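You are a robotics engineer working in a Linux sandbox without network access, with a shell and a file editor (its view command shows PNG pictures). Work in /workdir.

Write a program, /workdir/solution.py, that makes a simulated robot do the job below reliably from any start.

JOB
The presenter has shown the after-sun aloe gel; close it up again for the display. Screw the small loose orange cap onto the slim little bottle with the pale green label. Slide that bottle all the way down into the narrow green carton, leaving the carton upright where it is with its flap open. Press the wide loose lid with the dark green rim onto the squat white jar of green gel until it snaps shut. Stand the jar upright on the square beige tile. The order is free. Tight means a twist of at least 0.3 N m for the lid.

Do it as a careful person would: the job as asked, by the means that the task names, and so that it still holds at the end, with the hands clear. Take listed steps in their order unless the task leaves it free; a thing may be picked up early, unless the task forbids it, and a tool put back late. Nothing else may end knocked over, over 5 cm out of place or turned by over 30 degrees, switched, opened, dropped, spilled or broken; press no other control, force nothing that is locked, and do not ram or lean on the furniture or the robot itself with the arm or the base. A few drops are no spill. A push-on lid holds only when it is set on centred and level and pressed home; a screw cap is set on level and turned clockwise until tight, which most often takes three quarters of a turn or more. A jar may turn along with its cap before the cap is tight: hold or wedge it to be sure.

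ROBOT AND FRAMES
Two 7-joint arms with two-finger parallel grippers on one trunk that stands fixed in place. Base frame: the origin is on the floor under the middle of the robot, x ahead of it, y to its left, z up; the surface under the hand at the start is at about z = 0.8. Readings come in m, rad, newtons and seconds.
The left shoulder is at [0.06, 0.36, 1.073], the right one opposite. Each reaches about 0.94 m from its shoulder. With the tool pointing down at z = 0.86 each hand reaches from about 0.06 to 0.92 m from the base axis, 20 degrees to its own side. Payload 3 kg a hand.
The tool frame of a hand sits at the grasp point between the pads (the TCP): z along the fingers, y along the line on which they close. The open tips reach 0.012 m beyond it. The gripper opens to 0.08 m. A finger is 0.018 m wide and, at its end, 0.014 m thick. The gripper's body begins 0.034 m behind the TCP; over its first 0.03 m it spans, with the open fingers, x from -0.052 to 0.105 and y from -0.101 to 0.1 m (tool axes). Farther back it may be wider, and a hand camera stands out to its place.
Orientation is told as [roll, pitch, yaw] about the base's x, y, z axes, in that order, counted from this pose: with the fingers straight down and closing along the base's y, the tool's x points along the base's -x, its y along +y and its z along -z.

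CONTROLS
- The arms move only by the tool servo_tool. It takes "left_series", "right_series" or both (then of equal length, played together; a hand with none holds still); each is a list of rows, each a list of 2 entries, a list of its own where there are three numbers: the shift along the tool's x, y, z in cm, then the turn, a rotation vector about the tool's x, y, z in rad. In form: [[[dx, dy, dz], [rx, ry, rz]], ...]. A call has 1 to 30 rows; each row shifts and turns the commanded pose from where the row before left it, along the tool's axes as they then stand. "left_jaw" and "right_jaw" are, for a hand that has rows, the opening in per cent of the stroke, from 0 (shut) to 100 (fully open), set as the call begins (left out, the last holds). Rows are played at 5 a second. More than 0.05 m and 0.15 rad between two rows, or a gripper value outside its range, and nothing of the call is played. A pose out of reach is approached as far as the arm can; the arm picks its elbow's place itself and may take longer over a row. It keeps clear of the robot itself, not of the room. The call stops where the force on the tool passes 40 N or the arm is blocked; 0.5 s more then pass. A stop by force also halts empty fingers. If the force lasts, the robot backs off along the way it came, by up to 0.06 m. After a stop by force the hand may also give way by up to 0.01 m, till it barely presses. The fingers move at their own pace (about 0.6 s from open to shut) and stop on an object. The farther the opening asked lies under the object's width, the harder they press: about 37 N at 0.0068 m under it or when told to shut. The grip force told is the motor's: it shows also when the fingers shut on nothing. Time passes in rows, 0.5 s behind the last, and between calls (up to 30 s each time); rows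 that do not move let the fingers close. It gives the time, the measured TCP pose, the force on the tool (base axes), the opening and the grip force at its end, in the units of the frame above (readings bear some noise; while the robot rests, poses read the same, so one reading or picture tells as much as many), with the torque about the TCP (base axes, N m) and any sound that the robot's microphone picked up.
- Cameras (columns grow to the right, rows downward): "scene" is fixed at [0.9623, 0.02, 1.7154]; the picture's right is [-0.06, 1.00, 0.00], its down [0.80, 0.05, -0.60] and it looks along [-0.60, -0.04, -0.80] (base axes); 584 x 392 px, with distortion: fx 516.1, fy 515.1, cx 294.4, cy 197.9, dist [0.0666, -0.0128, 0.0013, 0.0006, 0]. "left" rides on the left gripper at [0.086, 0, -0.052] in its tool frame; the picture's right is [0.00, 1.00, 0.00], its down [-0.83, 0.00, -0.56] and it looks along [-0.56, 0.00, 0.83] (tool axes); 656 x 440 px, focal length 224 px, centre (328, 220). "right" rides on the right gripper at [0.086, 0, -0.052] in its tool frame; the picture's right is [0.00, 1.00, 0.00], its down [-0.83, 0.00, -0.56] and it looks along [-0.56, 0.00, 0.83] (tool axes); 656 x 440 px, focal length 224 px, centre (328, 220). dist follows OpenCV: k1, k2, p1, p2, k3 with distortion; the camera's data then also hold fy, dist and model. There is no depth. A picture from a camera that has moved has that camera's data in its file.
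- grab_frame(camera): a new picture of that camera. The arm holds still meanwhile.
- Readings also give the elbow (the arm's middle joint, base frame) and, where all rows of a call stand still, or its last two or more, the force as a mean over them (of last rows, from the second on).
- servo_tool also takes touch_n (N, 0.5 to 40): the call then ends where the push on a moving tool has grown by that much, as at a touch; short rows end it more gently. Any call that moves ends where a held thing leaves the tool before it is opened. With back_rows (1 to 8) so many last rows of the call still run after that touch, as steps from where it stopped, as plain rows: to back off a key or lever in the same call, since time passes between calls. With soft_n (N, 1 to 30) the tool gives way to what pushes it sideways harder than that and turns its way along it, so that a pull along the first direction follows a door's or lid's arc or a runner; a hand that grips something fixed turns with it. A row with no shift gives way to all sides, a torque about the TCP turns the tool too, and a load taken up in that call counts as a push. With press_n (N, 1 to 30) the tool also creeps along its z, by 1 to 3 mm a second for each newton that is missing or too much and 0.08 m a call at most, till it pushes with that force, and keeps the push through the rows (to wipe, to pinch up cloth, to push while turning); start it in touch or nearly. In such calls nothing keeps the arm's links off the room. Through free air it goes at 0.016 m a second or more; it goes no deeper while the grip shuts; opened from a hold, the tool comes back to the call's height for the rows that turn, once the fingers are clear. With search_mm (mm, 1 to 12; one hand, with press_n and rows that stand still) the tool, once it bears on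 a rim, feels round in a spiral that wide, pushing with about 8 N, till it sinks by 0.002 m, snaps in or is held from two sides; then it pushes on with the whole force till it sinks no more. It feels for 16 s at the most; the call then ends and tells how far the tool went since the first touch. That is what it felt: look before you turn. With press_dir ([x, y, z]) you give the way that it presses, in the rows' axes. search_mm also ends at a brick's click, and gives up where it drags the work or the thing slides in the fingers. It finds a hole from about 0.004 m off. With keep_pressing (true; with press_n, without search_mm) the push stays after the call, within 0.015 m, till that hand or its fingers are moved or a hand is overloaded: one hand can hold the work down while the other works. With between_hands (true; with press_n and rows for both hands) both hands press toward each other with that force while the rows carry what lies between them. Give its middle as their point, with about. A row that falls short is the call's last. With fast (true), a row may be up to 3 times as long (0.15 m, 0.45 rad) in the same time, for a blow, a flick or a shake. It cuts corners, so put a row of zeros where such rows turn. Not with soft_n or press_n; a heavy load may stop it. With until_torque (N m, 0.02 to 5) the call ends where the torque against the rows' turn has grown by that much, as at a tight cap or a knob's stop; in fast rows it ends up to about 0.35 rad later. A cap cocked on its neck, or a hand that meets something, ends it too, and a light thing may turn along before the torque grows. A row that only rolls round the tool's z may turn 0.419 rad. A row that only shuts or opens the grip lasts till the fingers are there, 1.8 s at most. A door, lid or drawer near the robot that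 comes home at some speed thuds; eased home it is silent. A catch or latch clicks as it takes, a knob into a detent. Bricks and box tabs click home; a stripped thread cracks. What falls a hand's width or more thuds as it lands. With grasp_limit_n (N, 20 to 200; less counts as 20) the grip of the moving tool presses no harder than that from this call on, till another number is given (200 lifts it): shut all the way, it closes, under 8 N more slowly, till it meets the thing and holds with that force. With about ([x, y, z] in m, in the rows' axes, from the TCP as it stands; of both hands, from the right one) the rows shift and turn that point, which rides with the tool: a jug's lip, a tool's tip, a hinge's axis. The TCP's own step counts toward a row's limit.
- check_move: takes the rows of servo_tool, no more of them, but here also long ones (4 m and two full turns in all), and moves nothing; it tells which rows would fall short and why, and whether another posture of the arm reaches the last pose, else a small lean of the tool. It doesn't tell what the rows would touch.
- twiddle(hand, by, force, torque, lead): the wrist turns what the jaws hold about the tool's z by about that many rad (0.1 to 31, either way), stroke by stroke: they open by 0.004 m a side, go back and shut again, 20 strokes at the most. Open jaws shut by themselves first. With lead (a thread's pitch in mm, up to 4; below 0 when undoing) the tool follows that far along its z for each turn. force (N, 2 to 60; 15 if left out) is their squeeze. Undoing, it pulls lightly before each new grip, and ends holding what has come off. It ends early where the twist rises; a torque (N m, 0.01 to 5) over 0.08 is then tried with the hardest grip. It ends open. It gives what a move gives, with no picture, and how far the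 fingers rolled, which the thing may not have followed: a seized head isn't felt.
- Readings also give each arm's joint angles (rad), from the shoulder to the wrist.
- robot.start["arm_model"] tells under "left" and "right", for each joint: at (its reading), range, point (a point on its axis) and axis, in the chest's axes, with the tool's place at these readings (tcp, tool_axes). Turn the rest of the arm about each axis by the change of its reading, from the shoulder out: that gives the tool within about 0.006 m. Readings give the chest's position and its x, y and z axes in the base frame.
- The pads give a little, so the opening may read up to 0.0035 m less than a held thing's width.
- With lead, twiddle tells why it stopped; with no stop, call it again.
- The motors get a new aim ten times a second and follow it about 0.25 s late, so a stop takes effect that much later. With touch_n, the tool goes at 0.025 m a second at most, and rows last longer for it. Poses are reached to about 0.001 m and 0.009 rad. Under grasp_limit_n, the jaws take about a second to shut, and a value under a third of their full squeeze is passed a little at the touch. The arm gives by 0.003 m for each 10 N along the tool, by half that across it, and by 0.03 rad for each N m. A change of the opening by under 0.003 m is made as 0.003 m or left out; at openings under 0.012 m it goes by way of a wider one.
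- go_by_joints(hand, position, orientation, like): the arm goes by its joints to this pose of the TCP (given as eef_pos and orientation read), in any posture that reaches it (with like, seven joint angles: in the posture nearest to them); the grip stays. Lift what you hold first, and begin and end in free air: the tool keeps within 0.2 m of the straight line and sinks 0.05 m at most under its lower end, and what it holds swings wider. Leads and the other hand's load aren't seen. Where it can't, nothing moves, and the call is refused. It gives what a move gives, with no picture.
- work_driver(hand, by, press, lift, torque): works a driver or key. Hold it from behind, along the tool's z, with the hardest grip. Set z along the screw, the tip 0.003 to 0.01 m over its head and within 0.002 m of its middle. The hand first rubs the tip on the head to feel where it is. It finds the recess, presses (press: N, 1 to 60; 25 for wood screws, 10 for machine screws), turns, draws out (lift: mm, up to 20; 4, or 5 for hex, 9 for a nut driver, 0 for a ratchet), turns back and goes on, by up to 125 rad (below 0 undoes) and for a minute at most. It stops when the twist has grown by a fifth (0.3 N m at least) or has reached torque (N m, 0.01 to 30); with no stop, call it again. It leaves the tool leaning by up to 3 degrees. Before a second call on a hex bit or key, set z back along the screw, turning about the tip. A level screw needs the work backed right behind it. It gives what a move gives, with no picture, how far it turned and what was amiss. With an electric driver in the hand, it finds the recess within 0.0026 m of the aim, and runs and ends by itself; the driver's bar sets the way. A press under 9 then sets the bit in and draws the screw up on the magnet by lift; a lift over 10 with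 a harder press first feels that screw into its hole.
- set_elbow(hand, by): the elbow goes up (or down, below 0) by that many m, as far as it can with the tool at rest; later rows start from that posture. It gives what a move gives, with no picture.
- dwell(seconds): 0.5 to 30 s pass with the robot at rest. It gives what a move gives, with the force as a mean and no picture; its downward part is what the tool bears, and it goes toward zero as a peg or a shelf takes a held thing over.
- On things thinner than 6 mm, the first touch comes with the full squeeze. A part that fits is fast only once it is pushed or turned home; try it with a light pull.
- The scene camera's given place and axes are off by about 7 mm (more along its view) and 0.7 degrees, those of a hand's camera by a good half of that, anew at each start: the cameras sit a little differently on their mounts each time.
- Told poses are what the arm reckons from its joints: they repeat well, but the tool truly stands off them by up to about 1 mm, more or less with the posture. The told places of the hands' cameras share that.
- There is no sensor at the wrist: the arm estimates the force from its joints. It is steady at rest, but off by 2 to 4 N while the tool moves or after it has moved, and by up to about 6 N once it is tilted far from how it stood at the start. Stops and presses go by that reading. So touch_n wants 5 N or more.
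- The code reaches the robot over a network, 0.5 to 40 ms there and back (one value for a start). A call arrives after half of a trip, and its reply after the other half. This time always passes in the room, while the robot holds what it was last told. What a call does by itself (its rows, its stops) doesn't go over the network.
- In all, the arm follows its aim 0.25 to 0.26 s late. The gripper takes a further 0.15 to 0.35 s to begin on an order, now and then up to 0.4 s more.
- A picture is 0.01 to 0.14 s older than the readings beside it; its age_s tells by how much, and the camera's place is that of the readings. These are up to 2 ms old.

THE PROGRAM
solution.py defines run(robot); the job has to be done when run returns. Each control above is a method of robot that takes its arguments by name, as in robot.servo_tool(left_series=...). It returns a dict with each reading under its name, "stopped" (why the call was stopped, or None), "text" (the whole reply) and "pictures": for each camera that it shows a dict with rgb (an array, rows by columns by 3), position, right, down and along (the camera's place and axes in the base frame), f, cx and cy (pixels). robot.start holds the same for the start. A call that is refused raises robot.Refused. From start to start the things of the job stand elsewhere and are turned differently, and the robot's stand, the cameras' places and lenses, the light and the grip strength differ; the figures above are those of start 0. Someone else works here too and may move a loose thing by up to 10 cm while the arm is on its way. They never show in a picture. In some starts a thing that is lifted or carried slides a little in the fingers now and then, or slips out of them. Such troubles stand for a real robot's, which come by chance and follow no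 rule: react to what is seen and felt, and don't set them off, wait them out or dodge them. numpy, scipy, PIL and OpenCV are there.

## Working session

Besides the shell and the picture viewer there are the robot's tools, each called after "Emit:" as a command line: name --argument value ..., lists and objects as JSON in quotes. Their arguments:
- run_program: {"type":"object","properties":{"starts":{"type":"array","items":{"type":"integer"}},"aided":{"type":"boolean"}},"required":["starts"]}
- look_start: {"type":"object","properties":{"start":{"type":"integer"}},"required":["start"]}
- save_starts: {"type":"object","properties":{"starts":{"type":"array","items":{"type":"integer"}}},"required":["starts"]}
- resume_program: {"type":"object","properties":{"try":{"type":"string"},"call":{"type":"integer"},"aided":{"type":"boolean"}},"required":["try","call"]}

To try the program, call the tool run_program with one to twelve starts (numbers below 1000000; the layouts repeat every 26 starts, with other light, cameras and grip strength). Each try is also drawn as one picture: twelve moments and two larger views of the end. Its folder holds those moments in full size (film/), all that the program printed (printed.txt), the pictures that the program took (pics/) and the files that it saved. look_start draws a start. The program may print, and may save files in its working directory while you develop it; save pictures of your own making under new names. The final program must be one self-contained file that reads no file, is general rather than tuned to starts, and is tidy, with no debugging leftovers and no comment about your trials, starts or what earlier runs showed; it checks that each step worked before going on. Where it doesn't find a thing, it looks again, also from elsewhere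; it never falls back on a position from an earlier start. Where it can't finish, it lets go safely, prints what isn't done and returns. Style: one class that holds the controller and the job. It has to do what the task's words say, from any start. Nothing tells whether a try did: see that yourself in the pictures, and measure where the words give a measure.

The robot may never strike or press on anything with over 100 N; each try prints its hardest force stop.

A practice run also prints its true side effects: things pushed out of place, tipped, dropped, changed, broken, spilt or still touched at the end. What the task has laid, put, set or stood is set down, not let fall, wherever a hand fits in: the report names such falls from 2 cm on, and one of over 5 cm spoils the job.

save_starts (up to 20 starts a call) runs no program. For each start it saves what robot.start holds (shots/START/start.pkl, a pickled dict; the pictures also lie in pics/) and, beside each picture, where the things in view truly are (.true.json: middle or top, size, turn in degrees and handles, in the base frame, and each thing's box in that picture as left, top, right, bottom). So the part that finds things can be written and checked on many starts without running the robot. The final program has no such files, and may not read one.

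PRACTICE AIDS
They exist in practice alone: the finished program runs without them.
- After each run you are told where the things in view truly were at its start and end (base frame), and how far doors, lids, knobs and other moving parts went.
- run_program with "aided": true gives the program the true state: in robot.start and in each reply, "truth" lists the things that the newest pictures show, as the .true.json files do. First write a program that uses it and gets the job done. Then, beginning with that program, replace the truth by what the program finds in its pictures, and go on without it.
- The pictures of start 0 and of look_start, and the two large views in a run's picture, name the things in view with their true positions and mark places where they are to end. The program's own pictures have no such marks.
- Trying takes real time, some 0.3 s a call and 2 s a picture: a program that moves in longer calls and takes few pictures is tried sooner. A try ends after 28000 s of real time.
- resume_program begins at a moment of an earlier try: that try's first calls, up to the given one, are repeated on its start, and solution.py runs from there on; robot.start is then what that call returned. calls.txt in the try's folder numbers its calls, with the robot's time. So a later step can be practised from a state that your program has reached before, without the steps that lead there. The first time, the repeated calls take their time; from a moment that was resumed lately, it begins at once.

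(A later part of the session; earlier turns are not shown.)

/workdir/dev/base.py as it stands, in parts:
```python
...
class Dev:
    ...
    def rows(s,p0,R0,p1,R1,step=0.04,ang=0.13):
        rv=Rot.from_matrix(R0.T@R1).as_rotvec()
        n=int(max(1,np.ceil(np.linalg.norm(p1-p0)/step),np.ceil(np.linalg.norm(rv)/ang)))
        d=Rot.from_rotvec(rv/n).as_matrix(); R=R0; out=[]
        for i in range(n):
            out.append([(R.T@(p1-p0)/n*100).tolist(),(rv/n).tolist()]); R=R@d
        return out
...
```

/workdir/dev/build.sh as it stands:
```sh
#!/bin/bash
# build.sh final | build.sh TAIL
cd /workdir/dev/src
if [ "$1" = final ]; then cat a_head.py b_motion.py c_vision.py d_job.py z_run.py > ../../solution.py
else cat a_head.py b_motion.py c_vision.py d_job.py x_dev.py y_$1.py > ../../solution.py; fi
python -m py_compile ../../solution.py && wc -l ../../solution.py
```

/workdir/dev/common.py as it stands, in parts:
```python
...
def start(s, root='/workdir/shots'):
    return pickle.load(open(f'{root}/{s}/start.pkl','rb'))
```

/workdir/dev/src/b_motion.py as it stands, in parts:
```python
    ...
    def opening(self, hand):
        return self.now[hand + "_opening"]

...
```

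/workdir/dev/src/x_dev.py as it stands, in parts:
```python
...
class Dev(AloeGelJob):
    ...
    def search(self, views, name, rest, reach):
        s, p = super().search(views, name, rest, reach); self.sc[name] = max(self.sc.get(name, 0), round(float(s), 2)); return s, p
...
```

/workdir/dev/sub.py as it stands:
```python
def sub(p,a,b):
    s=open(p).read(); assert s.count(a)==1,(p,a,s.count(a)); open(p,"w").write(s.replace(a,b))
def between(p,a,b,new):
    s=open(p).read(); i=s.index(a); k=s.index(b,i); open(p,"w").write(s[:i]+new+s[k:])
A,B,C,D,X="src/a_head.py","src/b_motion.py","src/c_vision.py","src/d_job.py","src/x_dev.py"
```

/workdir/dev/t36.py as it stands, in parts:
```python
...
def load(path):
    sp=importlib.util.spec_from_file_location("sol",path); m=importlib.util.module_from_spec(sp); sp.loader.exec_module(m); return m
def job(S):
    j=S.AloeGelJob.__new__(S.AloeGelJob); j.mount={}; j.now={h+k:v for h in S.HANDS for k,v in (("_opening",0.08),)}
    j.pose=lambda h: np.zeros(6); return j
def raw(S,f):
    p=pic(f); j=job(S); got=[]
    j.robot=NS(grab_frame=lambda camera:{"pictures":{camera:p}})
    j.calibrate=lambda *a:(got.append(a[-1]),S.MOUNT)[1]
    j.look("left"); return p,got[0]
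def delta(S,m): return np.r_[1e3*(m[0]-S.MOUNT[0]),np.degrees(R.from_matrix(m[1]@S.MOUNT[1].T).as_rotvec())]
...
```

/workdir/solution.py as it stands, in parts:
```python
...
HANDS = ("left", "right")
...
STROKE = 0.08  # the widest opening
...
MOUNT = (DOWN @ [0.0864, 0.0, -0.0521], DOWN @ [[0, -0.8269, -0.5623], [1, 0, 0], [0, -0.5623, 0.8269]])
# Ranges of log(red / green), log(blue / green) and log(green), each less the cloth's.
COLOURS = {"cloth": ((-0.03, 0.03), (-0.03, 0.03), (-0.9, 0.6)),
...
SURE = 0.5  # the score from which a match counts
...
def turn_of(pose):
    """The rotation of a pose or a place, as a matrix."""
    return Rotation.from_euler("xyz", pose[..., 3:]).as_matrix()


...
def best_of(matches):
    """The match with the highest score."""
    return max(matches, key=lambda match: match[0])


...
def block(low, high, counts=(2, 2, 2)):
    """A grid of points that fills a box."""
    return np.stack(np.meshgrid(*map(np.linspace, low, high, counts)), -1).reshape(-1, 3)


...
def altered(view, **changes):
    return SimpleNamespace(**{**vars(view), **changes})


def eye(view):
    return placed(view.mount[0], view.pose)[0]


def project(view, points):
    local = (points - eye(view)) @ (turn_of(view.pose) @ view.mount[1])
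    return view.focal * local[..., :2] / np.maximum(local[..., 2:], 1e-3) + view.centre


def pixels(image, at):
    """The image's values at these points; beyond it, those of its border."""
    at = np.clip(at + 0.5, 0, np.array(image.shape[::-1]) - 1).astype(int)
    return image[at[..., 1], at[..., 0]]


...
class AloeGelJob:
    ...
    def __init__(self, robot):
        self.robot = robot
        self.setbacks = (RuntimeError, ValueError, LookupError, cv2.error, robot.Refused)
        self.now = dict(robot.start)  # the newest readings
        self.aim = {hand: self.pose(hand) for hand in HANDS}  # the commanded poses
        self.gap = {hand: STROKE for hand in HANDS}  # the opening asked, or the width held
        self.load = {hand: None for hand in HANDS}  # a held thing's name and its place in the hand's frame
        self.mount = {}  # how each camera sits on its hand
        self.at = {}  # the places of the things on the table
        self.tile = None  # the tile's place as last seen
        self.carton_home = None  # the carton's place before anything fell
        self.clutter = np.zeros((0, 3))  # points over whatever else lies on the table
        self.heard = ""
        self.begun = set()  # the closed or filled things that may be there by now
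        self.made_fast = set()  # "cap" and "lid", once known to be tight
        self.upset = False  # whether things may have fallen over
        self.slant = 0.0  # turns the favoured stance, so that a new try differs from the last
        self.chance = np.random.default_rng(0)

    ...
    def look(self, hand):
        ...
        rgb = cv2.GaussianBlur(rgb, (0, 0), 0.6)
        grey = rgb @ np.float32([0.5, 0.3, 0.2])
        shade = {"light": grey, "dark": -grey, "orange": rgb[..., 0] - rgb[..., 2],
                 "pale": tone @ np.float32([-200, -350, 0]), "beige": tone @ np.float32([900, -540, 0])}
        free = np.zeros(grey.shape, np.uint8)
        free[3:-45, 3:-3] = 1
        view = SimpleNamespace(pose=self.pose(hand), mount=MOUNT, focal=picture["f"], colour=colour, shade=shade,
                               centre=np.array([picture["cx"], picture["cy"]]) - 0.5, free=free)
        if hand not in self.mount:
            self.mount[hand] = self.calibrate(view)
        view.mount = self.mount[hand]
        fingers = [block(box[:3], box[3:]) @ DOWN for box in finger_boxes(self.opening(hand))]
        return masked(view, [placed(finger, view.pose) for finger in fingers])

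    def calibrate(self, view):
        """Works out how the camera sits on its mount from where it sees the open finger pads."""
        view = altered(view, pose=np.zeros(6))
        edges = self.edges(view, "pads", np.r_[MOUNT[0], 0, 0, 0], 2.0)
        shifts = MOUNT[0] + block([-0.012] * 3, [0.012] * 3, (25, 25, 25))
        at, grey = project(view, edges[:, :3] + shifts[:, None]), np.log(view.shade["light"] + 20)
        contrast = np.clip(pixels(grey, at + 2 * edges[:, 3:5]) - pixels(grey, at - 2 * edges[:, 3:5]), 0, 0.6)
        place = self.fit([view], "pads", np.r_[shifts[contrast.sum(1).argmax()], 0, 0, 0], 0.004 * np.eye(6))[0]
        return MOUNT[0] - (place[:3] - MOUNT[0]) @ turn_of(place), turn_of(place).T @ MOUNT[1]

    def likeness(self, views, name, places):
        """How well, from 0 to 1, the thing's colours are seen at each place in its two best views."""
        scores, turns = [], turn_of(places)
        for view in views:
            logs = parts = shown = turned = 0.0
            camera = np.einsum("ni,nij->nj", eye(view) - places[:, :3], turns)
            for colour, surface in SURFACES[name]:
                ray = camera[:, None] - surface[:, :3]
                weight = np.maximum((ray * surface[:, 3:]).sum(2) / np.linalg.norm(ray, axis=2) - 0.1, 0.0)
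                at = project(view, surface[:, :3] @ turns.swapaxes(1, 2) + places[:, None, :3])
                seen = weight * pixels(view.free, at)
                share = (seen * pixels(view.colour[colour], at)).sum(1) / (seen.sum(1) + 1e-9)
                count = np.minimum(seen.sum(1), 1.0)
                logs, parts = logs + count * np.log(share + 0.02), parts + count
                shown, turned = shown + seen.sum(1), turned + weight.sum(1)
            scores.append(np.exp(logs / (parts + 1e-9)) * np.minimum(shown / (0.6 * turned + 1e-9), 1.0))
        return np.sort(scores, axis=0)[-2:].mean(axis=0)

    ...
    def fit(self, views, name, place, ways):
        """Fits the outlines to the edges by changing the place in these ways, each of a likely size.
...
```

```bash
cd /workdir/dev; grep -n "mount" src/x_dev.py src/d_job.py src/b_motion.py *.py | grep -v "^t[0-9]" | head -20; cp -r src old/src_c8
python - <<'E'
from sub import *
sub(C,'''        if hand not in self.mount:
            self.mount[hand] = self.calibrate(view)
        view.mount = self.mount[hand]
''','''        if self.mount[hand][0] < SURE + 0.15 and self.opening(hand) > STROKE - 0.001:
            self.mount[hand] = best_of([self.mount[hand], self.calibrate(view)])
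        view.mount = self.mount[hand][1]
''')
between(C,'    def calibrate','    def likeness','''    def calibrate(self, view):
        """Works out how the camera sits on its mount from where it sees the open finger pads, with a score."""
        view = altered(view, pose=np.zeros(6))
        edges = self.edges(view, "pads", np.r_[MOUNT[0], 0, 0, 0], 2.0)
        shifts = MOUNT[0] + block(-MOUNT_PLAY, MOUNT_PLAY, (27, 27, 37)) @ MOUNT[1].T
        at, grey = project(view, edges[:, :3] + shifts[:, None]), np.log(view.shade["light"] + 20)
        contrast = np.clip(pixels(grey, at + 2 * edges[:, 3:5]) - pixels(grey, at - 2 * edges[:, 3:5]), 0, 0.6)
        place, score = self.fit([view], "pads", np.r_[shifts[contrast.sum(1).argmax()], 0, 0, 0], 0.004 * np.eye(6))
        return score, (MOUNT[0] - (place[:3] - MOUNT[0]) @ turn_of(place), turn_of(place).T @ MOUNT[1])

''')
sub(A,'''# Ranges of log(red''','''MOUNT_PLAY = np.array([0.013, 0.013, 0.027])  # how far from there it may sit, along those axes
# Ranges of log(red''')
sub(A,'''self.mount = {}  # how each camera sits on its hand''','''self.mount = {hand: (0.0, MOUNT) for hand in HANDS}  # how surely and how each camera sits on its hand''')
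E
./build.sh final; cp ../solution.py old/cand_c.py
cat > t39.py <<'E'
import sys,glob,numpy as np,cv2,os,pickle,re,time
from t36 import *
O=load("old/final_b.py"); S=load("old/cand_c.py")
ref=pickle.load(open("cal.pkl","rb"))
seen={}; rows=[]
for d in sorted(glob.glob("../runs/*")):
    m=re.search(r"start(\d+)$",d)
    if not m: continue
    s=int(m.group(1))
    for h in ("left","right"):
        fs=[f for f in sorted(glob.glob(f"{d}/pics/*_{h}.png")) if "/000_" not in f][:2]
        if (s,h) in seen or int(d.split("/")[-1][:3])<20 or len(fs)<2: continue
        seen[s,h]=1
        for f in fs:
            p,v=raw(O,f); t=time.process_time(); sc,mt=job(S).calibrate(v); t=time.process_time()-t
            e=delta(S,mt)-ref[s,h][2]; rows.append((sc,t,*e))
            if sc<0.68 or np.abs(e[:3]).max()>0.6: print(f,round(sc,2),e.round(1),flush=True)
R_=np.array(rows); print(len(R_),"score pct",np.percentile(R_[:,0],[0,1,5,50]).round(2),"t",R_[:,1].mean(),"std",R_[:,2:].std(0).round(2))
E
time python t39.py
```

```text
geo.py:113:    print("mount mean",(np.mean(Ms,0)*1000).round(2),"sd",(np.std(Ms,0)*1000).round(2))
vmod.py:155:    return placed(view.mount[0], view.pose)[0]
vmod.py:159:    local = (points - eye(view)) @ (turn_of(view.pose) @ view.mount[1])
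vmod.py:278:        self.mount = {}  # how each camera sits on its hand
vmod.py:520:        view = SimpleNamespace(pose=self.pose(hand), mount=MOUNT, focal=picture["f"], colour=colour, shade=shade,
vmod.py:522:        if hand not in self.mount:
vmod.py:523:            self.mount[hand] = self.calibrate(view)
vmod.py:524:        view.mount = self.mount[hand]
vmod.py:529:        """Works out how the camera sits on its mount from where it sees the open finger pads."""
1228 ../../solution.py
../runs/038_start3043/pics/013_right.png 0.95 [ 0.   1.4  0.  -0.4 -0.  -0.5]
../runs/038_start3043/pics/016_right.png 0.94 [ 0.   1.5  0.  -0.4 -0.  -0.5]
252 score pct [0.78 0.82 0.85 0.93] t 0.26502643609920634 std [0.04 0.14 0.03 0.06 0.01 0.05]
real	1m26.919s
user	1m8.106s
sys	0m18.771s
```

```bash
cd /workdir/dev; cat > t40.py <<'E'
from t36 import *
import pickle
O=load("old/final_b.py"); S=load("old/cand_c.py")
ref=pickle.load(open("cal.pkl","rb")); print(ref[3043,"right"])
for f in ("../runs/039_start3050/pics/006_left.png","../runs/039_start3050/pics/009_left.png","../runs/039_start3050/pics/000_left.png",ref[3043,"right"][0]):
    p,v=raw(O,f)
    for play in ([.013,.013,.027],[.013,.013,.008],[.013,.013,.011],[.013,.013,.004]):
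        S.MOUNT_PLAY=np.array(play); sc,m=job(S).calibrate(v); print(f[-20:],play,round(sc,2),delta(S,m).round(1))
E
python t40.py; cat src/x_dev.py | head -80; sed -n 275,380p <(cat src/b_motion.py src/d_job.py)
```

```text
('../runs/038_start3043/pics/000_right.png', array([ 1.43262095, -0.5385377 ,  1.76368531,  0.40984113, -0.00269769,
       -0.05836098]), array([ 1.43394566, -0.53857219,  1.76063849,  0.40990862, -0.00368584,
       -0.05829387]), np.float64(0.8542146883175769), np.float32(0.50136185))
50/pics/006_left.png [0.013, 0.013, 0.027] 0.8 [  5.3  -0.2 -15.1  -0.4   0.    0. ]
50/pics/006_left.png [0.013, 0.013, 0.008] 0.43 [ -2.4  -5.6 -12.3  -0.    0.   -0. ]
50/pics/006_left.png [0.013, 0.013, 0.011] 0.43 [ -2.4  -5.6 -12.3  -0.    0.   -0. ]
50/pics/006_left.png [0.013, 0.013, 0.004] 0.47 [-10.9  10.5  -7.5   0.1  -0.   -0. ]
50/pics/009_left.png [0.013, 0.013, 0.027] 0.78 [  5.3  -0.2 -15.1  -0.4   0.    0. ]
50/pics/009_left.png [0.013, 0.013, 0.008] 0.36 [ -5.3  -7.5 -11.1   0.1   0.   -0. ]
50/pics/009_left.png [0.013, 0.013, 0.011] 0.44 [ -2.4  -5.5 -12.3  -0.    0.   -0. ]
50/pics/009_left.png [0.013, 0.013, 0.004] 0.35 [ -5.4  -7.6 -11.    0.1   0.   -0. ]
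50/pics/000_left.png [0.013, 0.013, 0.027] 0.82 [  5.4  -0.3 -15.1  -0.3   0.    0. ]
50/pics/000_left.png [0.013, 0.013, 0.008] 0.46 [ -1.9  -5.  -12.1  -0.5   0.    0. ]
50/pics/000_left.png [0.013, 0.013, 0.011] 0.47 [ -1.8  -5.  -12.1  -0.5   0.    0. ]
50/pics/000_left.png [0.013, 0.013, 0.004] 0.36 [ -6.6  -8.6 -10.3  -0.    0.    0. ]
3/pics/000_right.png [0.013, 0.013, 0.027] 0.85 [ 1.4 -0.5  1.8  0.4 -0.  -0.1]
3/pics/000_right.png [0.013, 0.013, 0.008] 0.86 [ 1.4  0.9  1.8  0.  -0.  -0.6]
3/pics/000_right.png [0.013, 0.013, 0.011] 0.86 [ 1.4  0.9  1.8  0.  -0.  -0.6]
3/pics/000_right.png [0.013, 0.013, 0.004] 0.85 [ 1.4 -0.5  1.8  0.4 -0.  -0.1]


import json, traceback, time
class Dev(AloeGelJob):
    def __init__(self, robot):
        super().__init__(robot)
        self.f = open("out.txt", "w"); self.T = {}; self.calls = 0; self.shots = []; self.absorb(robot.start)
    def absorb(self, reply):
        for t in reply.get("truth") or []:
            n = t["name"]
            if n == "lid": n = "cap" if t["size"][0] < 0.04 else "lid"
            if n == "gel carton" and "top" in t: continue
            n = {"aloe gel bottle": "bottle", "aloe gel jar": "jar", "gel carton": "carton", "swatch tile": "tile"}.get(n, n)
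            if n in ("cap", "bottle", "jar", "lid", "carton", "tile"): self.T[n] = t
    def note(self, *a):
        print("  #", *[np.round(x, 4) if isinstance(x, (float, np.ndarray)) else x for x in a], file=self.f, flush=True)
    def who(self):
        return "/".join(list(dict.fromkeys(f.name for f in traceback.extract_stack()[:-2] if f.name not in ("glide", "servo", "sight", "run", "work", "<module>", "_run_code", "_run_module_as_main", "move", "look")))[-2:])
    def servo(self, hand, rows, **o):
        before = dict(self.T)
        s = super().servo(hand, rows, **o); self.calls += 1; self.absorb(self.now); n = self.now
        ch = [f"{k}{v['centre']}y{v['yaw']:.0f}t{v['tilt']}" for k, v in self.T.items() if k in before and (v["centre"], v["yaw"], v["tilt"]) != (before[k]["centre"], before[k]["yaw"], before[k]["tilt"])]
        print(f"{self.calls} t{n['time']:.0f} {self.who()} {hand[0]} {n[hand+'_eef_pos']}{n[hand+'_orientation']} F{n[hand+'_ft_force']} Tz{n[hand+'_torque'][2]}/{n[OTHER[hand]+'_torque'][2]} o{n[hand+"_opening"]} g{n[hand+"_gripper_force"]} {("E", n[hand+"_elbow"], np.round(n[hand+"_joint angles"],2).tolist()) if self.JOINTS or abs(n[hand+"_orientation"][1]) > 0.5 else ""} {('TOUCH' if 'as much as was asked' in (s or '') else s or '')[:120]} {n.pop('heard', '')} {' '.join(ch)}".replace(", ", ","), file=self.f, flush=True)
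        return s
    def look(self, hand):
        robot = self.robot; got = {}
        class R:
            start = robot.start
            def grab_frame(s, camera): got.update(robot.grab_frame(camera=camera)); return got
        self.robot = R()
        try: v = super().look(hand)
        finally: self.robot = robot
        self.calls += 1; self.absorb(got); L = self.load[hand]
        self.shots.append(dict(call=self.calls, cam=hand, tag=self.who(), truth=dict(self.T), pose=self.pose(hand).tolist(), opening=self.opening(hand), load=L and (L[0], L[1].tolist()), at={k: p.tolist() for k, p in self.at.items()}))
        json.dump(self.shots, open("shots.json", "w")); self.note("shot", len(self.shots) - 1, self.who())
        return v
    def err(self, n, p):
        t = self.T.get({"capped bottle": "bottle", "shut jar": "jar", "full carton": "carton"}.get(n, n))
        if t is None: return np.round(p, 3).tolist()
        return np.round(1e3 * (placed(np.array([0, 0, t["size"][2] / 2]), p)[0] - t["centre"]), 1).tolist()
    def search(self, views, name, rest, reach):
        s, p = super().search(views, name, rest, reach); self.sc[name] = max(self.sc.get(name, 0), round(float(s), 2)); return s, p
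    sc = {}; JOINTS = False
    def find_things(self, views):
        self.sc = {}; m = super().find_things(views)
        self.note("found", {n: (self.sc[n], self.err(n, p), round(float(p[4]), 1)) for n, p in self.at.items()}, "missing", [(n, self.sc[n]) for n in m], len(self.clutter)); return m
    def observe(self, hand, wanted=None):
        old = dict(self.at); self.sc = {}; r = super().observe(hand, wanted)
        self.note("saw", wanted, r, wanted and (self.sc[wanted], self.err(wanted, self.at[wanted])), [("MOVED", n, self.sc[n], self.err(n, p)) for n, p in self.at.items() if n != wanted and p is not old[n] or np.linalg.norm((p - old[n])[:2]) > 0.012]); return r
    def judge(self, *a):
        r = super().judge(*a); self.best = max(getattr(self, "best", 0), r[0]); return r
    def inspect(self, hand, view):
        self.best = 0
        try: super().inspect(hand, view)
        finally: n, g = self.load[hand]; self.note("held", n, round(float(self.best), 2), g, self.err(n, self.held(hand, self.pose(hand))))
    def let_go(self, hand):
        if hand == "left": self.note("SETBACK", traceback.format_exc().strip().splitlines()[-1])
        super().let_go(hand)
        afar = 0.2 - GRIP[name][0] * (self.at[name][4] == 0)
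        pose = self.approach(hand, name, lambda: self.grip_stance(hand, name, hold), afar, 0.04)
        self.move(hand, backed(pose, 0.04), backed(pose, 0.018))
        if self.touch(hand, pose, 8.0) and self.pose(hand)[2] > pose[2] + 0.002:
            raise RuntimeError(f"the fingers met something above the {name}")
        if self.pose(hand)[2] < pose[2] - 0.001:
            self.move(hand, raised(self.aim[hand], 0.001))
        self.jaws(hand, 0.0)
        if not -0.004 < self.opening(hand) - width < (0.008 if self.at[name][4] else 0.001):
            self.jaws(hand, gap)
            raise RuntimeError(f"the fingers missed the {name}")
        place, at = self.at.pop(name), self.pose(hand)
        foot, axis = (place - at)[:3] @ turn_of(at), turn_of(place)[:, 2] @ turn_of(at)
        self.load[hand] = (name, np.array([foot[0], 0.0, foot[2], 0.0, np.arctan2(axis[0], axis[2]), 0.0]))
        self.gap[hand] = width
        self.move(hand, backed(pose, 0.025), step=0.01)
        self.move(hand, backed(pose, 0.06), step=0.02)
        if name in CLOSED:
            self.check_whole(hand, place)
        self.observe(hand)

    def settled(self, hand, pose, ground):
        """The place where the load comes to rest if it is let go at that pose, on ground of that height."""
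        rest, radius = self.held(hand, pose), ROUND[self.load[hand][0]][0]
        if abs(rest[4]) < 0.5:
            return np.r_[rest[:2], ground, np.zeros(3)]
        return np.r_[rest[:2], ground + radius, 0.0, np.pi / 2, rest[5] + np.pi * (rest[4] < 0)]

    def put_stance(self, hand, place):
        """The pose that sets the load on the place: upright, or else lying so that it can be stood up next."""
        name, grip = self.load[hand]
        radius, height = ROUND[name]
        wanted = np.pi / 2 * (abs(self.held(hand)[4]) > 2.4) - grip[4]
        leans = [lean for lean in wanted + np.arange(0, 0.5 * np.arctan(2 * radius / height), 0.1) if abs(lean) < 0.9]
        fallback = None
        for lean in leans + [self.aim[hand][4]]:
            point = place[:3] - [0, 0, lowest(name, self.held(hand, np.array([0, 0, 0, 0, lean, 0.0])))]
            for pose in self.stances(hand, point, GRIP[name][2], leans=(lean,), laden=True):
                pose[2] = point[2]
                rest = self.settled(hand, pose, place[2])
                if not lies(rest) or self.grip_stance(hand, name, (*GRIP[name][:2], STEEP), rest) is not None:
                    return pose
                fallback = pose if fallback is None else fallback
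        return fallback

    def put(self, hand, place):
        name, pose = self.load[hand][0], self.put_stance(hand, place)
        if pose is None:
            raise RuntimeError(f"there is no room to put the {name} down")
        self.travel(hand, raised(pose, 0.03))
        if not self.touch(hand, raised(pose, -0.015), step=0.002):
            raise RuntimeError(f"the {name} did not come to stand")
        self.at[name] = self.settled(hand, self.aim[hand], place[2])
        self.release(hand, GRIP[name][2])
        self.move(hand, backed(self.aim[hand], 0.05))

    def release(self, hand, gap):
        """Eases the grip and opens it by stages, so that the fingers do not flick the load aside."""
        self.load[hand], width = None, self.opening(hand)
        for stage in (width - 0.0015, width + 0.002, gap):
            self.jaws(hand, float(np.clip(stage, 0.0, STROKE)))

    def set_on(self, hand, seat, yaws, depth):
        """Lowers a cap or lid at points ever farther round its seat, at these yaws in turn, till it passes the rim."""
        name = self.load[hand][0]
        for k, yaw in zip(range(20), cycle(yaws)):
            aside = 0.0005 * np.sqrt(k) * np.array([np.cos(2.4 * k), np.sin(2.4 * k), 0.0])
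            pose = self.over(hand, seat[:3] + aside, yaw)
            above = raised(pose, depth + 0.004)
            self.move(hand, raised(self.aim[hand], above[2] - self.aim[hand][2]) if k else raised(above, 0.01), above)
            if not self.touch(hand, raised(pose, -0.006), step=0.003):
                raise RuntimeError(f"there is nothing under the {name}")
            if self.pose(hand)[2] < pose[2] + 0.5 * depth:
                return
        raise RuntimeError(f"the {name} does not go over the rim")

    def by_space(self, spots, near, skip=(), least=0.0):
        """Those spots with that much bare table around them, the roomiest and nearest first."""
        points = np.vstack([self.obstacles(skip), self.clutter])
        tall = np.where(points[:, 2] > TABLE + 0.07, 0.06, 0.0)
        apart = np.linalg.norm(points[:, :2] - spots[:, None, :2], axis=2)
        merit = 5 * (apart - tall).min(axis=1, initial=0.12) - np.linalg.norm(spots - near[:3], axis=1)
        return [spots[k] for k in np.argsort(-merit) if apart[k].min(initial=1.0) > least]

    def free_spot(self, name, hands, near):
        """A bare place with room around it that all these hands reach."""
        spots = block([0.3, -0.4, TABLE], [0.8, 0.44, TABLE], (26, 43, 1))
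        for hand in hands:
            spots = spots[np.abs(np.linalg.norm((spots - self.shoulder(hand))[:, :2], axis=1) - 0.59) < 0.14]
        for spot in self.by_space(spots, near, (name,), ROUND[name][0] + 0.02):
            place = np.r_[spot, np.zeros(3)]
            if all(self.grip_stance(hand, name, place=place) is not None for hand in hands):
                return place
        raise RuntimeError(f"there is no free spot for the {name}")

    def taker(self, name, first, without=()):
        """A hand and a hold with which a thing can be taken where it is, or None."""
        return next(((hand, hold) for hold in self.holds(name) for hand in (first, OTHER[first])
                     if self.grip_stance(hand, name, hold, without=without) is not None), None)

    def bring(self, name, to):
        """Sets a thing on a free spot within reach of the hand 'to'."""
        hand, hold = self.taker(name, to) or (None, None)
        if hand is None:
            raise RuntimeError(f"no hand can get at the {name}")
        spot = self.free_spot(name, {hand, to}, self.at[name])
```

```bash
cd /workdir/dev; ./build.sh plain
```

```text
1286 ../../solution.py
```

Emit:
run_program --starts '[3050]' --aided true

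```text
start 3050: the program ran to its end; ended at 264 s after 155 calls; force stops 0; side effects: none; picture: runs/040_start3050/film.png
truly, at the start (base frame, m): aloe gel bottle middle [0.445, -0.084, 0.861], turned -64.0 degrees; gel carton top [0.415, 0.065, 0.802], turned 174.0 degrees; aloe gel jar middle [0.431, 0.153, 0.825], turned 28.0 degrees; swatch tile middle [0.597, -0.199, 0.806], turned -24.0 degrees; gel carton lid middle [0.411, 0.025, 0.94], turned to 170.0 degrees (shut 0.0, open 170.0); gel carton tuck flap middle [0.409, 0.008, 0.95], turned to 19.5 degrees (shut 0.0, open 80.0); gel carton middle [0.415, 0.065, 0.868], turned 174.0 degrees; lid middle [0.48, 0.28, 0.808], turned -90.0 degrees; blue shuttlecock middle [0.755, -0.218, 0.821], turned 25.0 degrees; pink shuttlecock middle [0.768, -0.116, 0.821], turned -41.0 degrees; lid middle [0.65, -0.04, 0.805], turned -90.0 degrees; diving mask middle [0.817, -0.386, 0.85], turned -90.0 degrees; face mask box lid middle [1.004, -0.055, 1.005], turned to -0.0 degrees (shut 0.0, open 170.0); snorkel middle [0.836, -0.396, 0.824], turned -90.0 degrees; face mask sachet middle [0.848, 0.01, 0.807]; face mask sachet middle [0.85, 0.01, 0.802]
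truly, at the end (base frame, m): aloe gel bottle middle [0.419, 0.062, 0.863], turned -178.0 degrees; gel carton top [0.415, 0.065, 0.802], turned 174.0 degrees; aloe gel jar middle [0.598, -0.2, 0.837], turned -100.0 degrees; swatch tile middle [0.597, -0.199, 0.806], turned -24.0 degrees; water mist bottle trigger middle [0.58, -0.619, 0.98], turned to -0.0 degrees (shut 0.0, open 20.0); makeup brush middle [0.42, -0.58, 0.816], turned -70.0 degrees; water mist bottle middle [0.58, -0.65, 0.912], turned -90.0 degrees
truly, parts that move: gel carton lid turns from 0 (shut) to 170 (open) degrees: 170 at the start, 170 to 170 on the way, 170 at the end; gel carton tuck flap turns from 0 (shut) to 80 (open) degrees: 19.5 at the start, 19.5 to 19.7 on the way, 19.7 at the end; face mask box lid turns from 0 (shut) to 170 (open) degrees: -0 at the start, -0 to -0 on the way, -0 at the end; water mist bottle trigger turns from 0 (shut) to 20 (open) degrees: -0 at the start, -0 to -0 on the way, -0 at the end
Setback: the bottle slipped out of the left hand
```

```bash
cd /workdir/dev; cat lg.sh; grep -n -i "setback\|held\|saw\|found" ../runs/040_start3050/out.txt | cut -c1-230; grep -n -B12 -A3 "SETBACK" ../runs/040_start3050/out.txt | cut -c1-250
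```

```text
#!/bin/bash
# lg.sh RUN [pattern to drop]
grep -v "survey\|park\|# shot\|saw None False None \[\]${2:+\\|$2}" /workdir/runs/$1*/out.txt | sed 's/ F\[[^]]*\]//' | cut -c1-${W:-230}
15:  # found {'carton': (0.87, [1.0, 0.9, 0.0], 0.0), 'bottle': (0.75, [1.1, 0.7, 0.0], 0.0), 'jar': (0.94, [1.0, 1.3, -0.5], 0.0), 'lid': (0.76, [0.7, 1.1, 0.0], 0.0), 'cap': (0.99, [0.5, 1.5, 0.0], 0.0), 'tile': (0.83, [2.0, 0.9
19:  # saw bottle True (0.92, [0.8, 0.9, 0.0]) []
22:  # saw bottle True (0.91, [0.1, 0.4, 0.0]) []
26:23 t41 bring/pick l [0.4449,-0.0837,0.9463][0.007,0.003,-1.991] F[-1.0,-0.3,0.9] Tz-0.35/-0.35 o0.0 g34.1  stopped in row 3 (left hand): the held thing left the tool; the commanded pose is now the measured one  bottle[0.445,-0.
27:  # SETBACK RuntimeError: the bottle slipped out of the left hand
42:  # found {'carton': (0.89, [1.1, 0.3, 0.0], 0.0), 'bottle': (0.83, [1.9, 0.4, 0.0], 0.0), 'jar': (0.94, [1.0, 0.3, -0.5], 0.0), 'lid': (0.81, [1.3, 0.5, 0.0], 0.0), 'cap': (0.98, [0.7, 0.6, 0.0], 0.0), 'tile': (0.88, [2.4, 0.2
46:  # saw lid True (0.99, [-0.2, -0.6, 0.0]) []
49:  # saw lid True (0.99, [0.3, -1.2, 0.0]) []
56:  # held lid 0.99 [ 0.0003  0.     -0.013  -0.003  -0.0024  0.    ] [0.6, -0.8, 0.2]
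57:  # saw None False None []
60:  # held lid 1.01 [ 0.0005  0.     -0.0174 -0.003   0.0006  0.    ] [0.7, -0.2, -0.3]
61:  # saw jar True (0.99, [-0.1, -0.3, -0.5]) []
70:  # held shut jar 1.01 [ 0.0003 -0.     -0.0613 -0.0019  0.0016  0.    ] [-0.4, -0.7, -0.5]
71:  # saw tile True (0.92, [1.1, -1.6, 0.0]) []
86:  # saw bottle True (0.87, [1.4, 1.1, 0.0]) []
89:  # saw bottle True (0.87, [1.1, 0.4, 0.0]) []
96:  # held bottle 0.92 [ 0.0004 -0.0014 -0.1204 -0.01   -0.0229  0.    ] [1.6, -0.3, 1.2]
97:  # saw None False None []
107:  # saw cap True (0.99, [-0.7, 0.5, 0.0]) []
110:  # saw cap True (0.96, [-0.2, 0.7, 0.0]) []
117:  # held cap 0.77 [-0.0004 -0.0002 -0.0135 -0.0002 -0.0098  0.    ] [-0.4, 0.6, -0.2]
118:  # saw None False None []
121:  # held cap 0.7 [-0.0003 -0.0001 -0.0135  0.0002 -0.0105  0.    ] [0.7, 0.5, -0.2]
122:  # saw bottle True (0.88, [0.7, -0.3, 0.0]) []
131:  # held capped bottle 0.8 [ 0.0003 -0.0002 -0.1233  0.     -0.0064  0.    ] [0.7, 1.1, -0.0]
132:  # saw None False None []
136:  # held capped bottle 0.85 [ 1.000e-04  2.000e-04 -1.231e-01  2.400e-03 -6.800e-03  0.000e+00] [0.4, 1.4, 0.0]
137:  # saw None False None []
163:  # held capped bottle 0.89 [-0.0008  0.0008 -0.1295  0.0065 -0.0115  0.    ] [-0.3, 0.4, -1.0]
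164:  # saw carton True (0.97, [0.5, -0.1, 0.0]) []
184:  # found {'full carton': (0.85, [1.1, 0.8, 0.0], 0.0), 'shut jar': (0.81, [-0.1, -0.5, -0.5], 0.0), 'tile': (0.82, [1.6, 0.1, 0.0], 0.0)} missing [] 2749
15-  # found {'carton': (0.87, [1.0, 0.9, 0.0], 0.0), 'bottle': (0.75, [1.1, 0.7, 0.0], 0.0), 'jar': (0.94, [1.0, 1.3, -0.5], 0.0), 'lid': (0.76, [0.7, 1.1, 0.0], 0.0), 'cap': (0.99, [0.5, 1.5, 0.0], 0.0), 'tile': (0.83, [2.0, 0.9, 0.0], 0.0)} missin
16-15 t29 pick/jaws l [0.332,0.5598,1.1985][-0.002,0.0,-0.003] F[-1.3,-0.7,2.0] Tz-0.51/-0.17 o0.044 g0.1    
17-16 t33 approach/travel l [0.446,-0.0843,0.9987][-0.002,-0.002,-1.991] F[-1.3,0.3,1.1] Tz-0.2/-0.29 o0.044 g0.0    
18-  # shot 4 approach/observe
19-  # saw bottle True (0.92, [0.8, 0.9, 0.0]) []
20-18 t35 approach/travel l [0.4455,-0.0837,0.9609][-0.002,-0.002,-1.989] F[-1.1,0.1,0.9] Tz-0.2/-0.2 o0.044 g0.0    
21-  # shot 5 approach/observe
22-  # saw bottle True (0.91, [0.1, 0.4, 0.0]) []
23-20 t36 bring/pick l [0.4451,-0.0838,0.939][-0.002,-0.002,-1.989] F[-0.3,0.1,0.9] Tz-0.27/-0.25 o0.044 g0.1    
24-21 t38 pick/touch l [0.4453,-0.0839,0.9207][0.005,0.003,-1.992] F[-1.7,0.4,0.3] Tz-0.26/-0.3 o0.044 g0.0    
25-22 t40 pick/jaws l [0.4454,-0.0838,0.9207][0.005,0.003,-1.992] F[-1.3,0.3,0.2] Tz-0.26/-0.31 o0.017 g44.0    
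26-23 t41 bring/pick l [0.4449,-0.0837,0.9463][0.007,0.003,-1.991] F[-1.0,-0.3,0.9] Tz-0.35/-0.35 o0.0 g34.1  stopped in row 3 (left hand): the held thing left the tool; the commanded pose is now the measured one  bottle[0.445,-0.084,0.861]y-69t0
27:  # SETBACK RuntimeError: the bottle slipped out of the left hand
28-24 t42 let_go/park l [0.4437,-0.0839,1.0595][0.004,0.004,-1.99] F[-0.5,-0.7,1.7] Tz-0.11/-0.16 o0.0 g34.2    
29-25 t45 let_go/park l [0.3299,0.5604,1.199][-0.002,0.002,0.003] F[-1.5,-0.8,2.6] Tz-0.21/-0.16 o0.0 g34.0    
30-26 t47 survey/jaws l [0.3304,0.5603,1.199][-0.002,0.002,0.002] F[-0.5,0.3,2.0] Tz-0.1/-0.26 o0.08 g0.0    
```

View /workdir/runs/040_start3050/film.png

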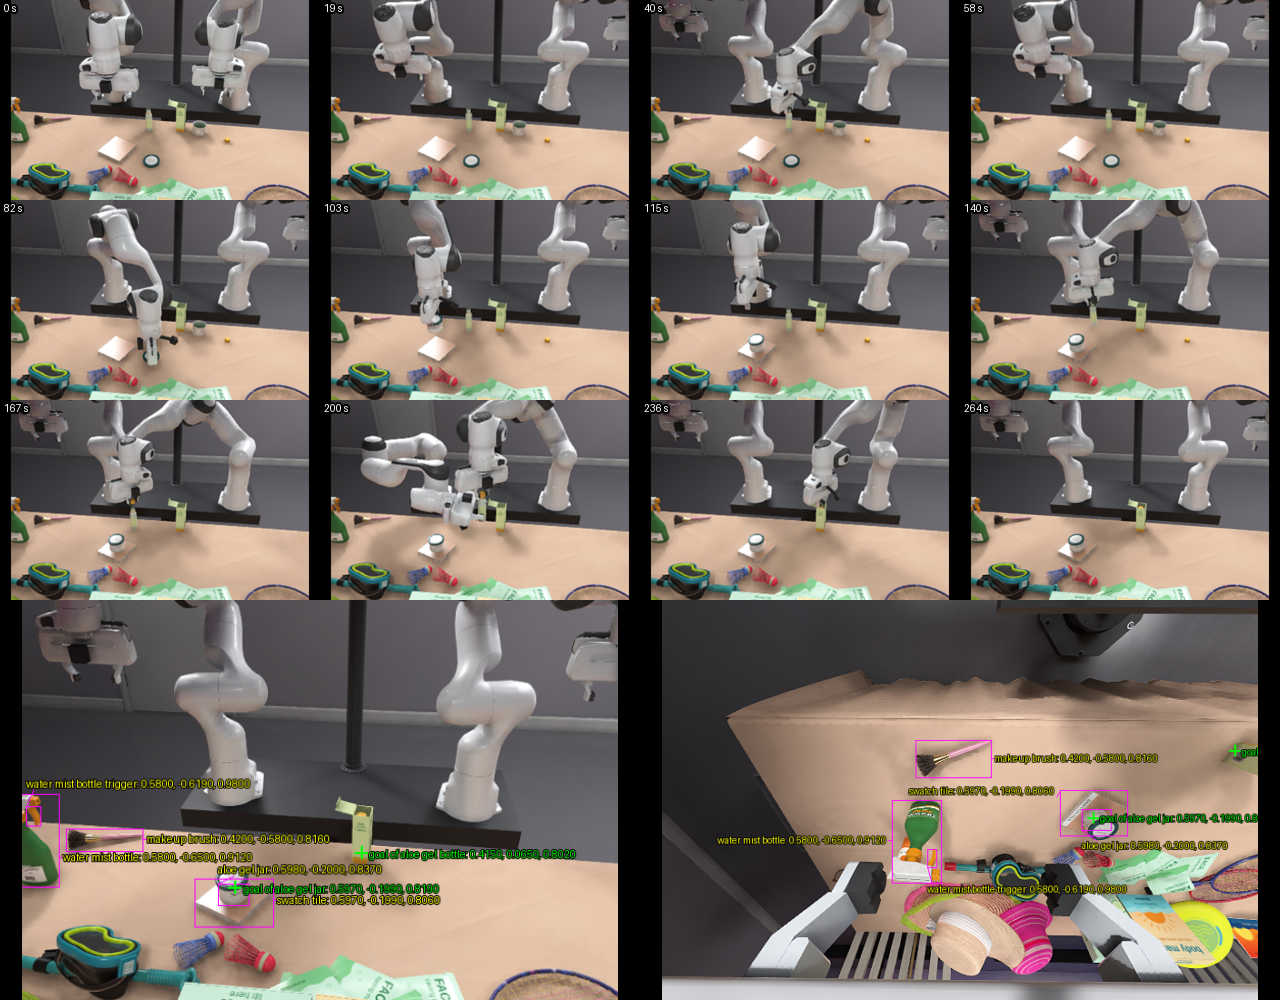

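```bash
cd /workdir/dev; ./build.sh final; cp ../solution.py old/final_c.py; awk 'length>120' ../solution.py | wc -l; diff old/final_b.py old/final_c.py
```

```text
1228 ../../solution.py
0
53a54
> MOUNT_PLAY = np.array([0.013, 0.013, 0.027])  # how far from there it may sit, along those axes
278c279
<         self.mount = {}  # how each camera sits on its hand
---
>         self.mount = {hand: (0.0, MOUNT) for hand in HANDS}  # how surely and how each camera sits on its hand
523,525c524,526
<         if hand not in self.mount:
<             self.mount[hand] = self.calibrate(view)
<         view.mount = self.mount[hand]
---
>         if self.mount[hand][0] < SURE + 0.15 and self.opening(hand) > STROKE - 0.001:
>             self.mount[hand] = best_of([self.mount[hand], self.calibrate(view)])
>         view.mount = self.mount[hand][1]
530c531
<         """Works out how the camera sits on its mount from where it sees the open finger pads."""
---
>         """Works out how the camera sits on its mount from where it sees the open finger pads, with a score."""
533c534
<         shifts = MOUNT[0] + block([-0.012] * 3, [0.012] * 3, (25, 25, 25))
---
>         shifts = MOUNT[0] + block(-MOUNT_PLAY, MOUNT_PLAY, (27, 27, 37)) @ MOUNT[1].T
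536,537c537,538
<         place = self.fit([view], "pads", np.r_[shifts[contrast.sum(1).argmax()], 0, 0, 0], 0.004 * np.eye(6))[0]
<         return MOUNT[0] - (place[:3] - MOUNT[0]) @ turn_of(place), turn_of(place).T @ MOUNT[1]
---
>         place, score = self.fit([view], "pads", np.r_[shifts[contrast.sum(1).argmax()], 0, 0, 0], 0.004 * np.eye(6))
>         return score, (MOUNT[0] - (place[:3] - MOUNT[0]) @ turn_of(place), turn_of(place).T @ MOUNT[1])
```

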